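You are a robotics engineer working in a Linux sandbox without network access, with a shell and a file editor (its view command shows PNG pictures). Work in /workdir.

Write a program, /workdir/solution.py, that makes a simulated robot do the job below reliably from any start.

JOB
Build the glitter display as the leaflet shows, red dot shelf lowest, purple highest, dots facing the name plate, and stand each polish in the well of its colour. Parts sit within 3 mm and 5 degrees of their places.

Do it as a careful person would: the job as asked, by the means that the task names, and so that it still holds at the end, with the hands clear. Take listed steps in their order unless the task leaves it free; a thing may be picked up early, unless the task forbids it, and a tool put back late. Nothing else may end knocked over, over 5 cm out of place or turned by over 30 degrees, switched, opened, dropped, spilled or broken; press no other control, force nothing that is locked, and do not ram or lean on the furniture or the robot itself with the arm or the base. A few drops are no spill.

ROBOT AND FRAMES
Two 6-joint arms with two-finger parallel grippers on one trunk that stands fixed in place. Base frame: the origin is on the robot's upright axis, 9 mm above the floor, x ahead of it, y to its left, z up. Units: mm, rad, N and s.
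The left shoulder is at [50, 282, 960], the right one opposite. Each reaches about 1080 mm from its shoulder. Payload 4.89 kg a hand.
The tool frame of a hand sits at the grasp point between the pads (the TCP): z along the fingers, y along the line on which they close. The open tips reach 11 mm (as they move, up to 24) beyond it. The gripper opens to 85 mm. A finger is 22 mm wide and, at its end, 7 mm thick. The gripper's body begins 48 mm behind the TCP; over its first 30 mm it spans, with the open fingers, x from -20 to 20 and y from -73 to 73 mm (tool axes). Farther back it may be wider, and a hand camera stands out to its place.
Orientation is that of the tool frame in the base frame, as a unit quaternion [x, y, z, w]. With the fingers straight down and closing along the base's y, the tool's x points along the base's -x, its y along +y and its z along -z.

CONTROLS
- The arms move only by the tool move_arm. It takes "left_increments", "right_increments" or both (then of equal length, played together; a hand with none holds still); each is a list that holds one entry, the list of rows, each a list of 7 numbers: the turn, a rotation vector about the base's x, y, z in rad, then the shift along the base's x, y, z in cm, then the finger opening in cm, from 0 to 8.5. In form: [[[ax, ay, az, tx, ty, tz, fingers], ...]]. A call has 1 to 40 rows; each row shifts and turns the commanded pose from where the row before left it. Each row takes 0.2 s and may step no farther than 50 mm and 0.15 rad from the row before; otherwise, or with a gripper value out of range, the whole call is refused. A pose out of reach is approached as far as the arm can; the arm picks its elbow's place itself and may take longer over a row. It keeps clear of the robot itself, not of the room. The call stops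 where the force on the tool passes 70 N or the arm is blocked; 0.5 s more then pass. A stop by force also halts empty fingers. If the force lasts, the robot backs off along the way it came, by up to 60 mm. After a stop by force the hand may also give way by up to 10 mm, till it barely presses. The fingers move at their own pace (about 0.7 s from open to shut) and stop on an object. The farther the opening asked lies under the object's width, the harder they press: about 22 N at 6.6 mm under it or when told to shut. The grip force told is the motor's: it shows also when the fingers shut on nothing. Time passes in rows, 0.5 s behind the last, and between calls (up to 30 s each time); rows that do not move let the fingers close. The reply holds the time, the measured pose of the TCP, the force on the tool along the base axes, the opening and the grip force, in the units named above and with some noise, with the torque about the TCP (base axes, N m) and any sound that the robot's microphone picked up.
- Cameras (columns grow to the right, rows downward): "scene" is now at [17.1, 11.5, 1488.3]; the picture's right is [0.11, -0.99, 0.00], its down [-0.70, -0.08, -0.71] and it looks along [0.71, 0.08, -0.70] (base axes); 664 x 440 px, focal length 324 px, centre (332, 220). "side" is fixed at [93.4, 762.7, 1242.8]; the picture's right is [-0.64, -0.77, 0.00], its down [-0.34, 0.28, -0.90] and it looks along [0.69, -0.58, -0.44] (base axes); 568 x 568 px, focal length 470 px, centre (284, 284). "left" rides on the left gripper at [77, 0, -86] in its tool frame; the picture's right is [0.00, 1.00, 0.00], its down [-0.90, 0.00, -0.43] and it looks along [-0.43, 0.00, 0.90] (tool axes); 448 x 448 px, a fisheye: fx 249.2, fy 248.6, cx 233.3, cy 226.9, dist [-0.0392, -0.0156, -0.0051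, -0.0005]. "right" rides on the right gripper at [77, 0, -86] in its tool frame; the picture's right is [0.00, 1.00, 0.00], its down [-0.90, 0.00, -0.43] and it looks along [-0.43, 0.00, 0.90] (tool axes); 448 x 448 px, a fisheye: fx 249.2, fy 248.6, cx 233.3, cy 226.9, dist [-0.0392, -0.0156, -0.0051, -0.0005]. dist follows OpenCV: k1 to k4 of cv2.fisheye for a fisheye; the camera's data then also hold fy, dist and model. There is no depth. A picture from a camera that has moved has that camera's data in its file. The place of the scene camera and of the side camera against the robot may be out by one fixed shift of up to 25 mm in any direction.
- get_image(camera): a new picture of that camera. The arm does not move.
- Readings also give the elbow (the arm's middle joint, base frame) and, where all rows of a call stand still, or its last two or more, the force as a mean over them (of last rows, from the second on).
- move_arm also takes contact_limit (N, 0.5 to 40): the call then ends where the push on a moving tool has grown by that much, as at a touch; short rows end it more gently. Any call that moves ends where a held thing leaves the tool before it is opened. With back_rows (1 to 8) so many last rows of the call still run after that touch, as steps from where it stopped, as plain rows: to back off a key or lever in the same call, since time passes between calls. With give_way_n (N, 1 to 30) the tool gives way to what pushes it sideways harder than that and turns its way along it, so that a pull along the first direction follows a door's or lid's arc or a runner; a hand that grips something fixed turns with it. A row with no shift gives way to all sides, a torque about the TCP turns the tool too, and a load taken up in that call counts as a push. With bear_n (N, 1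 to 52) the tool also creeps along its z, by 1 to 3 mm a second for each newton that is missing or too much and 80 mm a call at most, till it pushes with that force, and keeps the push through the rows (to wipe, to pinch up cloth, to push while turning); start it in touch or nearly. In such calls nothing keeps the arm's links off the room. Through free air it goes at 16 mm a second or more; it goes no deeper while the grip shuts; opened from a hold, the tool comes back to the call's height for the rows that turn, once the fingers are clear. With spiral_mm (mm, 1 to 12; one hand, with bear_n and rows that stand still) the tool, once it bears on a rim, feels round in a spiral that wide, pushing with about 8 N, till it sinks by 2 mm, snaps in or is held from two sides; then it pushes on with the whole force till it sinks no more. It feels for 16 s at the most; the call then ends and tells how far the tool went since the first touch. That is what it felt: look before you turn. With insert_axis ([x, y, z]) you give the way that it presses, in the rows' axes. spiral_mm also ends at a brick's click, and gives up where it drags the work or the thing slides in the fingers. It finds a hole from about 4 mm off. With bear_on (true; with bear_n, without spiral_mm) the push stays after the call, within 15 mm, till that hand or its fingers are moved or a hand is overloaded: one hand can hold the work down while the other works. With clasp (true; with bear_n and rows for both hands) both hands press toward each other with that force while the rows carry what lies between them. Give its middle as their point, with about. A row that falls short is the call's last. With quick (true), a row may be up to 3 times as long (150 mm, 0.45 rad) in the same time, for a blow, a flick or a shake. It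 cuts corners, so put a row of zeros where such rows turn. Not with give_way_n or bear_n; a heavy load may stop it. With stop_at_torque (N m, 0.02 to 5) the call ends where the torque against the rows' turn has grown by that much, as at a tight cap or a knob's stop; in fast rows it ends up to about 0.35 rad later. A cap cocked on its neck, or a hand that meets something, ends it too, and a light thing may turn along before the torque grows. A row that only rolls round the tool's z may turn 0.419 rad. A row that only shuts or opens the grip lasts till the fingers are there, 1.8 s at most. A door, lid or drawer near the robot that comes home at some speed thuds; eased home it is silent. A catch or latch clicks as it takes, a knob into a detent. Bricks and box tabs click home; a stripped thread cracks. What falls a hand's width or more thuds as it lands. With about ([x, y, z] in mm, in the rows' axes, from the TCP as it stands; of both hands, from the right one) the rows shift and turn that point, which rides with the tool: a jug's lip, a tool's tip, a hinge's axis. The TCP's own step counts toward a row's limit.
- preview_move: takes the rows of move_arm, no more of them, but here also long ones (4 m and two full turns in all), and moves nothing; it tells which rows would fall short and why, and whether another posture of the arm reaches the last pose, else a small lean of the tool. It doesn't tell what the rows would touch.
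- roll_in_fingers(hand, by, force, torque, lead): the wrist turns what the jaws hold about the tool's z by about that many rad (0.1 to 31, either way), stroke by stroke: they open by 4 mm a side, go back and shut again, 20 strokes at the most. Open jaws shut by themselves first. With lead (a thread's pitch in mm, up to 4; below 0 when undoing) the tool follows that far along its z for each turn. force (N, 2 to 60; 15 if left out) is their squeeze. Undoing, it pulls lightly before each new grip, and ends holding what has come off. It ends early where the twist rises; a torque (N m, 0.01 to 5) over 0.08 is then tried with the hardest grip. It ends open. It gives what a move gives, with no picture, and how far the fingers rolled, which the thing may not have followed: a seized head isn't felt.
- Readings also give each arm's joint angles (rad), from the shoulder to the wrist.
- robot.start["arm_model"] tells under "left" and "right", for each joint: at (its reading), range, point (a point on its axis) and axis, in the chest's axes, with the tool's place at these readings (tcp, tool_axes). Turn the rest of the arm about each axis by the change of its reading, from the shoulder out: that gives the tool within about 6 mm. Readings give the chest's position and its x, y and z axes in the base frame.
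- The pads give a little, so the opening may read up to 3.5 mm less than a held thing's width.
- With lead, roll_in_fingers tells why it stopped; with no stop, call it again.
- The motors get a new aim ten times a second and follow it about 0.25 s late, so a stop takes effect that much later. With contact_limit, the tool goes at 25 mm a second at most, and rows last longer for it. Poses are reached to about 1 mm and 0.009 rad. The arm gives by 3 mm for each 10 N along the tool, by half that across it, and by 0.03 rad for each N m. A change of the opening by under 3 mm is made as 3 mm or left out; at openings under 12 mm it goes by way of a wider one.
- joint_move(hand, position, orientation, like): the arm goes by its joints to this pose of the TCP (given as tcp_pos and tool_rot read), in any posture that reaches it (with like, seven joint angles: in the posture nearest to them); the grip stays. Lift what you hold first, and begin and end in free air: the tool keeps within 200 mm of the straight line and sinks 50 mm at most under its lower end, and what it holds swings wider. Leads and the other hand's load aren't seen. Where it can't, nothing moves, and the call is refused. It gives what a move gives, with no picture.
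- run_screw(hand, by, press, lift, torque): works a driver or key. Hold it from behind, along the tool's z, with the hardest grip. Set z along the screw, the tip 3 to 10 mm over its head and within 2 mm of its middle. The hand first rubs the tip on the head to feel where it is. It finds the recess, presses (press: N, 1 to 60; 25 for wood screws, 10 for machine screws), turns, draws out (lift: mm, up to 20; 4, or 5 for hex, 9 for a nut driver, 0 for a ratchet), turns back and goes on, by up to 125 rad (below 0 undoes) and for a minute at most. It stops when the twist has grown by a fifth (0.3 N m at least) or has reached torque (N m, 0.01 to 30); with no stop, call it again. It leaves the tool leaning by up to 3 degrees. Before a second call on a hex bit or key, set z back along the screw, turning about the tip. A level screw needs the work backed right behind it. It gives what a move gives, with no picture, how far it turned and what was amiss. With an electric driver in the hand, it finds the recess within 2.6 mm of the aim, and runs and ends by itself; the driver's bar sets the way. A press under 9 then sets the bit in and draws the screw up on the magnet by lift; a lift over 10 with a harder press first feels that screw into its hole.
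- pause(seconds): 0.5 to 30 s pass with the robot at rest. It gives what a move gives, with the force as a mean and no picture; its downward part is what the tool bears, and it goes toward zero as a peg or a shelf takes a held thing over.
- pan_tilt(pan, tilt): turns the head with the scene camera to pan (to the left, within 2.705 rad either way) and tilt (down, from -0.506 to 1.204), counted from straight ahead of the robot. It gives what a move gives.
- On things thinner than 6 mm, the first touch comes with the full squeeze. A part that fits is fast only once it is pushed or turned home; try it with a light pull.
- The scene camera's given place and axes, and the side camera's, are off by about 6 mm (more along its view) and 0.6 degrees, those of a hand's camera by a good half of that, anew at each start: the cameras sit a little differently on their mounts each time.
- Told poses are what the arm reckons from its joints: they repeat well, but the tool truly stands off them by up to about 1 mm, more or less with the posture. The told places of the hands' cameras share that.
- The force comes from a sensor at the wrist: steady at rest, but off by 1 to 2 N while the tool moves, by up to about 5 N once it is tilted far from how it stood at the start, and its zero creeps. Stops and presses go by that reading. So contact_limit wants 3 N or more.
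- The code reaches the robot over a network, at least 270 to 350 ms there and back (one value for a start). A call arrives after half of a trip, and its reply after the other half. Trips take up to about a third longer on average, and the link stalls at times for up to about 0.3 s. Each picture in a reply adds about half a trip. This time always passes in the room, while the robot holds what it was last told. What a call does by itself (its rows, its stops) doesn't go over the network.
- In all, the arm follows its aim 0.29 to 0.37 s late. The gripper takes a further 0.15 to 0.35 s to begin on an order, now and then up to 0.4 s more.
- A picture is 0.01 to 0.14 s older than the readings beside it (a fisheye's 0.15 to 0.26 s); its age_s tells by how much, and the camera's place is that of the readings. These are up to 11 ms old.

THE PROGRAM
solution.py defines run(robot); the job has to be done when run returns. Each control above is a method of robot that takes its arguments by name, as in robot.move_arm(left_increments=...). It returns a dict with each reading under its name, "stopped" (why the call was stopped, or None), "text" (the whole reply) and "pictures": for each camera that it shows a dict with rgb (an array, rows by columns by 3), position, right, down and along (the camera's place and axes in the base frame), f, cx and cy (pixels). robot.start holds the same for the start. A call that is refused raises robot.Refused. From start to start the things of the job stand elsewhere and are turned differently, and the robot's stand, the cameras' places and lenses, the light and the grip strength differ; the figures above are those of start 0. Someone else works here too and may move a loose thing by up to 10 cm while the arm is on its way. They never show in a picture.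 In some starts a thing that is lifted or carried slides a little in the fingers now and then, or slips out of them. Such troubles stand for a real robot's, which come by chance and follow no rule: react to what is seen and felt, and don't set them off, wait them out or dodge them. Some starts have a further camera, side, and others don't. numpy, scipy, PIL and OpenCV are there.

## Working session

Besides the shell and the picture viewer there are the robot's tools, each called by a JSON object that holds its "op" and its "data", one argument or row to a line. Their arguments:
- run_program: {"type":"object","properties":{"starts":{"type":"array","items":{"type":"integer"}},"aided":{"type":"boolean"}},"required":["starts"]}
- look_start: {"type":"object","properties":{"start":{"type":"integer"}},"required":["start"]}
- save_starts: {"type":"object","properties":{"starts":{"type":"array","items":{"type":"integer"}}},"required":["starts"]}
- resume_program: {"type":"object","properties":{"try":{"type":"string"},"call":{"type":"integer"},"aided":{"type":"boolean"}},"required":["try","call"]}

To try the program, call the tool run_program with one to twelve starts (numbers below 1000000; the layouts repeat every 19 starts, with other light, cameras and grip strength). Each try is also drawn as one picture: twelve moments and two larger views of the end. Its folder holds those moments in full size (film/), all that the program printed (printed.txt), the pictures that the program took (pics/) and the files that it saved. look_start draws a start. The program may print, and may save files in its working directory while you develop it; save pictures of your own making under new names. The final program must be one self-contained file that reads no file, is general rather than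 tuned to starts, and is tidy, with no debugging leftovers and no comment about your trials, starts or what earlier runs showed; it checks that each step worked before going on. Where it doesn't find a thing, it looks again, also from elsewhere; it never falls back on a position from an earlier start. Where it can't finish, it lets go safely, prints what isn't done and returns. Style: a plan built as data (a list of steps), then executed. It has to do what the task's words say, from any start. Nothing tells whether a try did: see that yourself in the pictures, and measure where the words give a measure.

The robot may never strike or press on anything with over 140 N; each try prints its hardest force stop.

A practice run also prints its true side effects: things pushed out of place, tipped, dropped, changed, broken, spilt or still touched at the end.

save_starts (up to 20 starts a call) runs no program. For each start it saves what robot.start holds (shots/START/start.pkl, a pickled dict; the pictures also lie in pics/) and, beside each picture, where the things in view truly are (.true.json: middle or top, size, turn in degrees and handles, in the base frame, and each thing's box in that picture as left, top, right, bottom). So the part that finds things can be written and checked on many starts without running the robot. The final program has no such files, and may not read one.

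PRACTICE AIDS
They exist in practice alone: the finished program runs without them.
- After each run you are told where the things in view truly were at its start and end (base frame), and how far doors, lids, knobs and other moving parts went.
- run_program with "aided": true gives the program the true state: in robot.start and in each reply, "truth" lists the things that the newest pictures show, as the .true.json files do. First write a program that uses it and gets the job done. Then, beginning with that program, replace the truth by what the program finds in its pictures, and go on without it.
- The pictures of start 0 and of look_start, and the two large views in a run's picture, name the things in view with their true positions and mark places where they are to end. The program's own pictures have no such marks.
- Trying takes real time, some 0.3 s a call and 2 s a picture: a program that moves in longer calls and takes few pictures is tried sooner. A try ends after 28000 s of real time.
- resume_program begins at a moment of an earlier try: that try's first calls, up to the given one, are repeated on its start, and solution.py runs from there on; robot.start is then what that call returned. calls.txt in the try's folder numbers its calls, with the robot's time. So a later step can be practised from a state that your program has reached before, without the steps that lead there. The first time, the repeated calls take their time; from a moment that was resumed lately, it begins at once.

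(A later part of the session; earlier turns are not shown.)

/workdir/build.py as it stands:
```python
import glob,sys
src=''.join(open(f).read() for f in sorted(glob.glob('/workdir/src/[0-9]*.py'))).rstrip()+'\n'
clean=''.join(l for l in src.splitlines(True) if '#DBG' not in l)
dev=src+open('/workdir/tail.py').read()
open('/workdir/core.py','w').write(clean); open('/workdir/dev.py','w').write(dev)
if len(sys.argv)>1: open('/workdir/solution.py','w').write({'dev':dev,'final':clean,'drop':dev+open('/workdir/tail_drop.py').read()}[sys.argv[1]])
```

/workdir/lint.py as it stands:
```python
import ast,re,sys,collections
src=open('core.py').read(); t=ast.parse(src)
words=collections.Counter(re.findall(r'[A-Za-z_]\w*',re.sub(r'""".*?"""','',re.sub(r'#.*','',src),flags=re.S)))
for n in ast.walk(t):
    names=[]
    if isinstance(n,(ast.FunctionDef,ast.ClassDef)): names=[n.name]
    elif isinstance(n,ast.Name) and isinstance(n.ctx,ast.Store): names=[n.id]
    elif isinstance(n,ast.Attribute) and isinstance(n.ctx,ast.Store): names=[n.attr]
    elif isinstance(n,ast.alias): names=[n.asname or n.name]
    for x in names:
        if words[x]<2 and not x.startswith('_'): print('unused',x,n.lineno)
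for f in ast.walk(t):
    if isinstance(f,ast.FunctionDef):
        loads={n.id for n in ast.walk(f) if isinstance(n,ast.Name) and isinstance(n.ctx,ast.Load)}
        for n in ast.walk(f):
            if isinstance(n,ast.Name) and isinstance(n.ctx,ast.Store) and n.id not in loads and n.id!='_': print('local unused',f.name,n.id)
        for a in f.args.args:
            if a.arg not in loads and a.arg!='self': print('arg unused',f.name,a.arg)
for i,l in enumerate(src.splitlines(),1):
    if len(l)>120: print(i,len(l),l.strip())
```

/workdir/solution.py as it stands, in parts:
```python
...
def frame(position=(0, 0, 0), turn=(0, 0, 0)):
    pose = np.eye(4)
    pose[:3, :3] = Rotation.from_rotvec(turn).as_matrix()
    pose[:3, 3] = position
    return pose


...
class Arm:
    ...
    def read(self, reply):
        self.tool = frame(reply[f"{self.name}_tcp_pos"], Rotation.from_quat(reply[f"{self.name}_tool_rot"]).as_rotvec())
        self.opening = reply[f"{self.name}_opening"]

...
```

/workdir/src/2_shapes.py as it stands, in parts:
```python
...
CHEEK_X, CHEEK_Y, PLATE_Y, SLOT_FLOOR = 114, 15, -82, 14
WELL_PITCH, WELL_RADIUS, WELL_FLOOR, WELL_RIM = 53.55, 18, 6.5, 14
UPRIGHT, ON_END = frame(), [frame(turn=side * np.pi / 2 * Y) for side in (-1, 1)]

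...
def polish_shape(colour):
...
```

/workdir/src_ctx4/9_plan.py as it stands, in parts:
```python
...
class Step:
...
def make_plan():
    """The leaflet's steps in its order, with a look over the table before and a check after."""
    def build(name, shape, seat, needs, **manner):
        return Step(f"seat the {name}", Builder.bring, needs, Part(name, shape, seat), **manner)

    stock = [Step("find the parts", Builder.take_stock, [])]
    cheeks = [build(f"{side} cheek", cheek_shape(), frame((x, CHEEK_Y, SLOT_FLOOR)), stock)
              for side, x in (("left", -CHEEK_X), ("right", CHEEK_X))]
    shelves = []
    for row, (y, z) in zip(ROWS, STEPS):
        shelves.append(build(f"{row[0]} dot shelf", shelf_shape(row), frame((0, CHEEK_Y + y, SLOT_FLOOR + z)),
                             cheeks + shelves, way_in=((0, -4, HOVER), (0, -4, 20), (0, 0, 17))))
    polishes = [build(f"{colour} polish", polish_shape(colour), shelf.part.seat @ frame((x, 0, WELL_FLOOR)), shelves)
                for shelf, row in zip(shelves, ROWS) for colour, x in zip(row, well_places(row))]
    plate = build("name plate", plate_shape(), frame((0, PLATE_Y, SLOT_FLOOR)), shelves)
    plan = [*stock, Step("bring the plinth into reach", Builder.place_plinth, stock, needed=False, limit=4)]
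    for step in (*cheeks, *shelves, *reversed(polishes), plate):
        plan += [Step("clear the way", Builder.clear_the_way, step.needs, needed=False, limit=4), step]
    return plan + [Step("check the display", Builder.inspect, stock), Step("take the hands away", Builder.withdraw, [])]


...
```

```bash
cd /workdir && cat src/3_hand.py && cat src/7_planner.py
```

```text
# ---------------------------------------------------------------------------------------------
# The hand, in the tool frame
# ---------------------------------------------------------------------------------------------

# Straight edges of one half of the open gripper, with the background to one side of each.
GRIPPER_EDGES = np.array([
    (-10.85, -42.78, 5.00, -10.90, -42.78, -22.00), (6.00, -42.61, 10.13, -6.01, -42.67, 10.26),
    (10.70, -48.60, 7.72, 10.62, -44.38, 7.54), (17.02, -28.82, -68.82, 17.02, -38.43, -57.54),
    (10.18, -13.01, -49.22, 10.17, -8.61, -49.21), (10.25, -5.39, -49.92, 10.06, -2.09, -50.71),
    (11.82, -71.85, -58.98, 11.78, -73.98, -43.11), (-11.94, -61.62, -46.02, -11.80, -59.19, -64.02),
    (7.25, -66.39, -33.94, 7.17, -62.07, -32.28), (7.74, -36.89, -73.99, 7.70, -33.47, -69.22),
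    (6.91, -56.18, -21.71, 7.02, -56.06, -4.09)]).reshape(-1, 2, 3)
WIDE, EMPTY = 85, 6     # the widest opening, and one at which the fingers hold nothing


def fingertip(opening):
    """How far the fingertips reach beyond the TCP."""
    return np.sqrt(57.5 ** 2 - (opening / 2 - 5.7) ** 2) - 33


def hand_balls(opening):
    """Centres and radii of balls that fill the fingers, the gripper, its camera and the wrist."""
    y, tip = opening / 2, fingertip(opening)
    knuckle, heel = np.array([0, y + 7.5, tip - 44.5]), np.array([0, y + 25.5, tip - 51])
    crank = np.array([0, 56 + 0.07 * opening, -63 - 0.28 * opening])
    finger = [(grid([-7.5, 0, 7.5], [y + 3.8], tip - np.array([3.6, 12, 23, 34])), 3.8),
              (grid([-2, 2], [y + 6.8], tip - np.array([17, 26, 35])), 6.8),
              (np.linspace(heel, crank, 4)[1:] + 4 * Y, 11),
              (grid([0], [10], [-58]), 12), (grid([0], [22], [-76]), 20)]
    finger += [(np.linspace(heel, crank, 4) + x * X, 7) for x in (-6, 6)]
    finger += [(np.linspace(knuckle, (0, 14, -75), 4) + x * X, 6.5) for x in (-12, 12)]
    groups = finger + [(centres * (1, -1, 1), radius) for centres, radius in finger]
    groups += [(grid([0], [0], [-108]), 36), (grid([0], [0], [-135, -170, -205, -242, -265]), 43),
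               (grid([50], [0], [-112]), 15), (grid([78], [0], [-97]), 26)]
    return (np.concatenate([centres for centres, _ in groups]),
            np.concatenate([np.full(len(centres), radius) for centres, radius in groups]))


# ---------------------------------------------------------------------------------------------
# Choosing grasps and routes
# ---------------------------------------------------------------------------------------------

HOVER = 45          # the height of the last look over a part's place
CRUISE = 100        # an empty hand travels at least so high over the table
SLIDE = 40          # the plinth is drawn nearer by so much at the most
AWKWARD = 7         # a cost from which a pose is better avoided
CROWDING = 90       # a neighbour this near may be in the hand's way
SAG = 20            # a load may slide down so far in the fingers
LINK_RADIUS = 46


def clearance(centres, radii, parts, enough=25):
    """For each part, its distance from each row of balls."""
    radii = np.broadcast_to(radii, centres.shape[:2])
    distances = np.full((len(parts), len(centres)), float(enough))
    for part, least in zip(parts, distances):
        skin = apply(part.pose, part.shape.skin)
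        beyond = np.maximum(skin.min(0) - centres, centres - skin.max(0))
        near = np.maximum(np.maximum(beyond[..., 0], beyond[..., 1]), beyond[..., 2]) < radii + enough
        np.minimum.at(least, np.nonzero(near)[0], part.distance(centres[near]) - radii[near])
    return distances


class Grasps:
    """The ways to hold a shape, as tool poses in its frame, while it is turned from one pose into another."""

    def __init__(self, shape, start=UPRIGHT, end=UPRIGHT):
        ups = np.array([start[2, :3], end[2, :3]])
        rows = [(tool, tool @ frame(turn=skew), width, min(width + play, WIDE), cost + extra)
                for tool, width, cost in self.holds(shape, ups)
                for skew, play, extra in self.manners(ups[0] @ tool[:3, :3], width, lean_of(start) > 1)
                if width + play < WIDE + 5]
        self.count = len(rows)
        self.holding, self.taking, self.widths, self.openings, self.costs = (
            np.array([row[i] for row in rows]) for i in range(5))

    @staticmethod
    def holds(shape, ups):
        """Tool poses, with widths and costs, that come from above whichever of the shape's directions is up."""
        floors = [(up, shape.hem if up[2] > 0.9 else np.min(shape.skin @ up) + 2.5) for up in ups]
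        for (point, axis, width, cost), angle, sign in product(shape.pinches, np.radians(range(0, 360, 6)), (1, -1)):
            along = Rotation.from_rotvec(angle * axis).apply(np.roll(axis, 1))
            leans = np.arccos(np.clip(-ups @ along, -1, 1))
            if leans.max() > 1.06 or np.max(abs(ups @ axis)) > 0.7:
                continue
            tool, lifted = frame(point + (11 - fingertip(width)) * along), 0
            tool[:3, :3] = np.c_[np.cross(sign * axis, along), sign * axis, along]
            for up, floor in floors:
                lift = max(0, floor - np.min(apply(tool, grid([-11, 11], [0], [fingertip(width)])) @ up))
                tool, lifted = shifted(tool, lift * up), lifted + lift
            centres, radii = hand_balls(width)
            if lifted < 17 and np.min((shape.distance(apply(tool, centres)) - radii)[radii > 4]) > -0.5:
                yield tool, width, cost + 0.3 * lifted + 1.25 * leans @ leans

    @staticmethod
    def manners(vertical, width, lies):
        """Skews, plays and costs: a thin or lying part can be taken askew, and swings into line as the fingers shut."""
        skews = [(0.42 * X, 28, 8)] if width <= 12 else []
        if lies:
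            skews = [(0.55 * vertical, 38, 12), (0.85 * vertical, 62, 28)]
        return [(0 * X, 12, 0), (0 * X, 6, 2), *skews, *((-skew, play, cost) for skew, play, cost in skews)]


@dataclass
class Move:
    """One arm's carrying of a part from where it is to a goal."""
    arm: Arm
    part: Part
    taking: np.ndarray      # the tool's pose in the part's frame before the fingers shut
    holding: np.ndarray     # and after
    width: float
    opening: float
    goal: np.ndarray
    final: bool             # whether the goal is the part's seat and not a spot on the table
    cost: float


class Planner:
    def __init__(self, arms, scene):
        self.arms, self.scene = arms, scene
        self.failed = []    # tool poses at which something went wrong

    def tool_costs(self, arm, tools, openings, obstacles):
        """How awkward it is for the arm to take or leave a part at each tool pose; infinite if it cannot."""
        stretch = np.maximum(arm.stretch(tools), arm.stretch(shifted(tools, HOVER * Z)))
        roll = abs(arm.roll(tools))
        possible = (stretch < STRETCH_LIMIT - 2) & (roll < ROLL_LIMIT) & (tools[:, 2, 2] < -0.45)
        costs = np.where(possible, 2 * ramp(stretch, 770, STRETCH_LIMIT) ** 2 + 0.15 * roll, np.inf)
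        for tool in self.failed:
            costs += 2.5 * ramp(norm((tools - tool)[:, :3, 3]) + 40 * norm((tools - tool)[:, :3, 0]), 30, 0)
        for opening in set(openings[possible]):
            chosen = possible & (openings == opening)
            hand, radii = hand_balls(opening)
            links = arm.link_balls(tools[chosen])
            centres = np.concatenate([apply(tools[chosen], hand), links], 1)
            radii = np.r_[radii, np.full(links.shape[1], LINK_RADIUS)]
            bulky = radii > 20
            room = np.min([clearance(centres + rise * Z, radii + 5 * bulky, obstacles, 12)
                           for rise in (0, 20, HOVER)], 0)
            height = np.min((centres[..., 2] - radii)[:, bulky], 1) - self.scene.table
            costs[chosen] += np.where((room.min(0) > 0.3) & (height > 15),
                                      4 * np.sum(ramp(room, 12, 0) ** 3, 0) + ramp(height, 100, 15), np.inf)
        return costs

    def options(self, shape, pose, tools, openings, so_far, obstacles):
        """For each arm and grasp: the cost with the shape at that pose, and the best of its turns that look alike."""
        turns = shape.turns() if lean_of(pose) < 0.1 else UPRIGHT[None]
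        count = len(turns)
        costs = np.zeros((count, len(self.arms), len(tools))) + so_far
        for index, arm in enumerate(self.arms):
            usable = np.isfinite(costs[0, index])
            poses = (pose @ turns[:, None] @ tools[usable]).reshape(-1, 4, 4)
            costs[:, index, usable] += self.tool_costs(arm, poses, np.tile(openings[usable], count),
                                                       obstacles).reshape(count, -1)
        return costs.min(0), turns[costs.argmin(0)]

    def taking(self, part, grasps, obstacles):
        """The options for taking the part, but for those that would swing it into something."""
        swung = part.pose @ grasps.taking @ inverse(grasps.holding)
        room = clearance(apply(swung, part.shape.skin), 0, obstacles, 1).min(0)
        costs = np.where(room > room.max() - 4, grasps.costs, np.inf)
        return self.options(part.shape, part.pose, grasps.taking, grasps.openings, costs, obstacles)

    def leaving(self, part, grasps, goal, so_far):
        return self.options(part.shape, goal, grasps.holding, grasps.widths + part.shape.play, so_far,
                            self.scene.others(part))

    def gets_cut_off(self, part):
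        """Whether the part can be taken now, but hardly once the parts before it have been built in."""
        grasps, around = Grasps(part.shape, part.pose, part.pose), self.scene.others(part)
        if not grasps.count:
            return False
        later = self.taking(part, grasps, around + self.scene.built_before(part))[0].min()
        return later > 6 and later > self.taking(part, grasps, around)[0].min() + 6

    def moves(self, part, rest, goals, final=False):
        """The best move to each of the goals that the part can be taken to; in all it lies in the same way."""
        grasps = Grasps(part.shape, part.pose, rest)
        if grasps.count:
            taking, turns = self.taking(part, grasps, self.scene.others(part))
            for goal in goals if np.isfinite(taking.min()) else []:
                costs, end_turns = self.leaving(part, grasps, goal, taking)
                arm, i = best = np.unravel_index(costs.argmin(), costs.shape)
                if np.isfinite(costs[best]):
                    yield Move(self.arms[arm], part, turns[best] @ grasps.taking[i], turns[best] @ grasps.holding[i],
                               grasps.widths[i], grasps.openings[i], goal @ end_turns[best] @ inverse(turns[best]),
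                               final, costs[best])

    def stopovers(self, part, rest, away_from=None):
        """Moves that leave the part on the table in the given rest, with the cost of going on from there."""
        ends = [UPRIGHT, *(ON_END if len(part.shape.rests) > 3 else [])]
        onward = next(grasps for grasps in (Grasps(part.shape, rest, end) for end in ends) if grasps.count)
        if rest is UPRIGHT:
            later = self.leaving(part, onward, self.scene.place_of(part), onward.costs)[0]
        else:
            later = onward.costs + (25 if Grasps(part.shape, rest).count else 50)
        obstacles = self.scene.others(part) + self.scene.built_before(part)
        spots = [spot for spot in self.spots(part, rest)
                 if not away_from or away_from.distance(spot[:3, 3]) > 2 * CROWDING]
        for move in islice(self.moves(part, rest, spots[:200]), 30):
            again = self.options(part.shape, move.goal, onward.taking, onward.openings, later, obstacles)[0].min()
            if np.isfinite(again):
                yield replace(move, cost=move.cost + 4 + again + 8 * self.scene.near_edge(move.goal))

    def next_move(self, part, direct=True):
        """The move that takes the part to its seat or to a handier spot, or else a neighbour out of its way."""
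        direct = direct and self.scene.stands(part)
        moves = list(self.moves(part, UPRIGHT, [self.scene.place_of(part)], True)) if direct else []
        for rest in part.shape.rests:
            if min((move.cost for move in moves), default=np.inf) > (5 if rest is UPRIGHT else 30):
                moves += self.stopovers(part, rest)
        for other in sorted(self.scene.loose(), key=part.distance_to):
            if not moves and other is not part and part.distance_to(other) < CROWDING:
                moves += self.stopovers(other, UPRIGHT, away_from=part)
        if not moves:
            self.scene.lose(part)
            raise Impasse(f"no way was found to move the {part.name}")
        return min(moves, key=lambda move: move.cost)

    def plinth_move(self, parts):
        """The short slide of the plinth that brings the seats of these parts into easy reach, if they are not."""
        plinth, around = self.scene.plinth, self.scene.others(self.scene.plinth)
        seats = [(part, Grasps(part.shape)) for part in parts]

        def worst_seat(pose):
            return max(self.options(part.shape, pose @ part.seat, grasps.holding, grasps.widths, grasps.costs,
                                    [replace(plinth, pose=pose)])[0].min() for part, grasps in seats)

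        moves, now = [], worst_seat(plinth.pose)
        if now > AWKWARD:
            grasps = Grasps(plinth.shape)
            taking = self.taking(plinth, grasps, around)[0]
            skins = np.concatenate([apply(part.pose, part.shape.skin) for part in around])
            for shift in np.r_[SLIDE * circle(12), 0.6 * SLIDE * circle(12)]:
                goal = shifted(plinth.pose, shift)
                if replace(plinth, pose=goal).distance(skins).min() > 10:
                    costs = self.leaving(plinth, grasps, goal, taking)[0]
                    arm, i = np.unravel_index(costs.argmin(), costs.shape)
                    moves.append(Move(self.arms[arm], plinth, grasps.taking[i], grasps.holding[i], grasps.widths[i],
                                      grasps.widths[i] + 6, goal, False, worst_seat(goal) + 0.1 * costs.min()))
        return min((move for move in moves if move.cost < now), key=lambda move: move.cost, default=None)

    def spots(self, part, rest):
        """Free poses on the table, well apart from each other; those in easy reach and far from its edge come first."""
        yaws = np.arange(12 // (part.shape.symmetry or 12) if rest is UPRIGHT else 12) * np.pi / 6
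        turned = np.array([frame(turn=yaw * Z) for yaw in yaws]) @ part.shape.set_down(rest, self.scene.table)
        places = grid(range(560, 980, 20), range(-500, 501, 20), [0])
        poses = np.concatenate([shifted(turned, place) for place in places])
        poses = poses[self.scene.on_table(apply(poses, part.shape.skin)).all(1)]
        room = clearance(apply(poses, part.shape.skin), 0, self.scene.obstacles(part), 60).min(0)
        far = np.max([norm(poses[:, :3, 3] - arm.root) for arm in self.arms], 0)
        chosen = np.empty((0, 4, 4))
        for i in np.argsort(far - 3 * room + 400 * self.scene.near_edge(poses)):
            if room[i] > 15 and not np.any((norm((chosen - poses[i])[:, :3, 3]) < 35)
                                           & (norm((chosen - poses[i])[:, 0, :3]) < 0.1)):
                chosen = np.r_[chosen, [poses[i]]]
        return chosen

    def free_rise(self, arm, poses, opening):
        """How far each of the poses has to be raised for the arm and its load to be clear of everything."""
        hand, radii = hand_balls(opening)
        if arm.load:
            skin = apply(arm.held, arm.load.shape.skin)
            hand, radii = np.r_[hand, skin, skin - SAG * arm.aim[2, :3]], np.r_[radii, np.full(2 * len(skin), 2)]
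        rises, obstacles = np.zeros(len(poses)), self.scene.obstacles(arm.load)
        for rise in range(0, 300, 10):
            raised = arm.drawn_in(shifted(poses, rise * Z))
            centres = apply(raised, hand)
            rises[(np.min(centres[..., 2] - radii, 1) < self.scene.table + (12 if arm.load else CRUISE))
                  | (clearance(centres, radii, obstacles).min(0) < 15)
                  | (clearance(arm.link_balls(raised), LINK_RADIUS, obstacles).min(0) < 20)] = rise + 10
        return rises

    def in_free_air(self, arm, pose):
        """The pose, raised and drawn in as far as is needed for the wide open hand to be clear of everything."""
        rise = self.free_rise(arm, pose[None], WIDE)[0] if self.scene.obstacles(None) else 0
        return arm.drawn_in(shifted(pose, rise * Z))

    def route(self, arm, goal):
        """Poses that lead up, across and down to the goal. A load is carried no higher than it has to be."""
        if not self.scene.obstacles(arm.load):
            return list(arm.sweep(arm.aim, goal))
        across = arm.sweep(arm.aim, goal)
        if arm.load:
            across[:, 2, 3] = across[:, 2, 3].min()
        heights = across[:, 2, 3] + self.free_rise(arm, across, arm.opening if arm.load else WIDE)
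        apart = abs(np.arange(len(across)) - np.arange(len(across))[:, None])
        heights[[0, -1]] = np.maximum(heights[[0, -1]], (arm.aim[2, 3], goal[2, 3]))
        across[:, 2, 3] = np.max(heights - 25 * np.maximum(apart - 1, 0), 1)
        across = arm.drawn_in(across)
        return [across[0], *across, across[-1], goal]
```

```bash
cd /workdir && python3 - <<'E'
import re
p='src/2_shapes.py'; s=open(p).read()
a="WELL_PITCH, WELL_RADIUS, WELL_FLOOR, WELL_RIM = 53.55, 18, 6.5, 14\n"
assert s.count(a)==1
s=s.replace(a,a+"POLISH_Y = -0.6     # a polish is set a hair forward in its well, as work in front of it may nudge it back\n")
open(p,'w').write(s)
p='src/9_plan.py'; s=open(p).read()
a='''    polishes = [build(f"{colour} polish", polish_shape(colour), shelf.part.seat @ frame((x, 0, WELL_FLOOR)), shelves)
'''
b='''    polishes = [build(f"{colour} polish", polish_shape(colour),
                      shelf.part.seat @ frame((x, POLISH_Y, WELL_FLOOR)), shelves)
'''
assert s.count(a)==1
open(p,'w').write(s.replace(a,b))
E
python3 build.py final && python3 lint.py; diff solution.py final_v1.py; grep -n "def check_seats" -A32 solution.py; grep -n "def build_in" -A14 solution.py
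```

```text
unused run 1615
arg unused outline up
arg unused take_stock step
arg unused inspect step
arg unused withdraw step
91d90
< POLISH_Y = -0.6     # a polish is set a hair forward in its well, as work in front of it may nudge it back
1605,1606c1604
<     polishes = [build(f"{colour} polish", polish_shape(colour),
<                       shelf.part.seat @ frame((x, POLISH_Y, WELL_FLOOR)), shelves)
---
>     polishes = [build(f"{colour} polish", polish_shape(colour), shelf.part.seat @ frame((x, 0, WELL_FLOOR)), shelves)
882:    def check_seats(self, parts, views):
883-        """Marks those of the built parts as missing that are not in their seats, or are cocked in them."""
884-        for part in parts:
885-            seated = self.snug_fit(part, part.pose, views)
886-            cocked = max(self.snug_fit(part, part.pose @ pose, views).edges for pose in part.shape.cocked())
887-            if seated.score < LIKELY[part.kind] or cocked > seated.edges + 0.05:
888-                self.lose(part)
889-
890-
891-# ---------------------------------------------------------------------------------------------
892-# The arms
893-# ---------------------------------------------------------------------------------------------
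894-
895-UPPER_ARM, FOREARM, SIDESTEP, WRIST_LINK, HAND_LENGTH = 425, 392, 134, 100, 242
896-STRETCH_LIMIT, ROLL_LIMIT = 813, 2.95
897-
898-
899-def line(start, end, step=45):
900-    """Poses that lead straight from start to end, one for each row of a move."""
901-    turn, shift = turn_of(end @ inverse(start)), end[:3, 3] - start[:3, 3]
902-    count = int(np.ceil(max(norm(shift) / step, norm(turn) / 0.14, 1)))
903-    return [frame(start[:3, 3] + share * shift, share * turn) @ frame(turn=turn_of(start))
904-            for share in np.arange(1, count + 1) / count]
905-
906-
907-class Arm:
908-    def __init__(self, robot, name):
909-        self.robot, self.name = robot, name
910-        self.root = np.add(robot.start["arm_model"][name]["point"][0], robot.start["chest position"])
911-        self.side = np.sign(self.root[1])
912-        self.home = shifted(DOWN, self.root + (420, 60 * self.side, 90))
913-        self.read(robot.start)
914-        self.aim, self.asked = self.tool, WIDE
749:    def build_in(self, part):
750-        part.pose, part.found, part.built = self.place_of(part), True, True
751-
752-    def lose(self, part):
753-        part.built = False
754-        for member in self.group(part):
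755-            member.found = False
756-
757-    def stands(self, part):
758-        return lean_of(part.pose) < 0.02 and abs(part.pose[2, 3] - self.table) < 1
759-
760-    def on_table(self, points):
761-        return self.ground.find_simplex(points[..., :2]) >= 0
762-
763-    def near_edge(self, poses):
```

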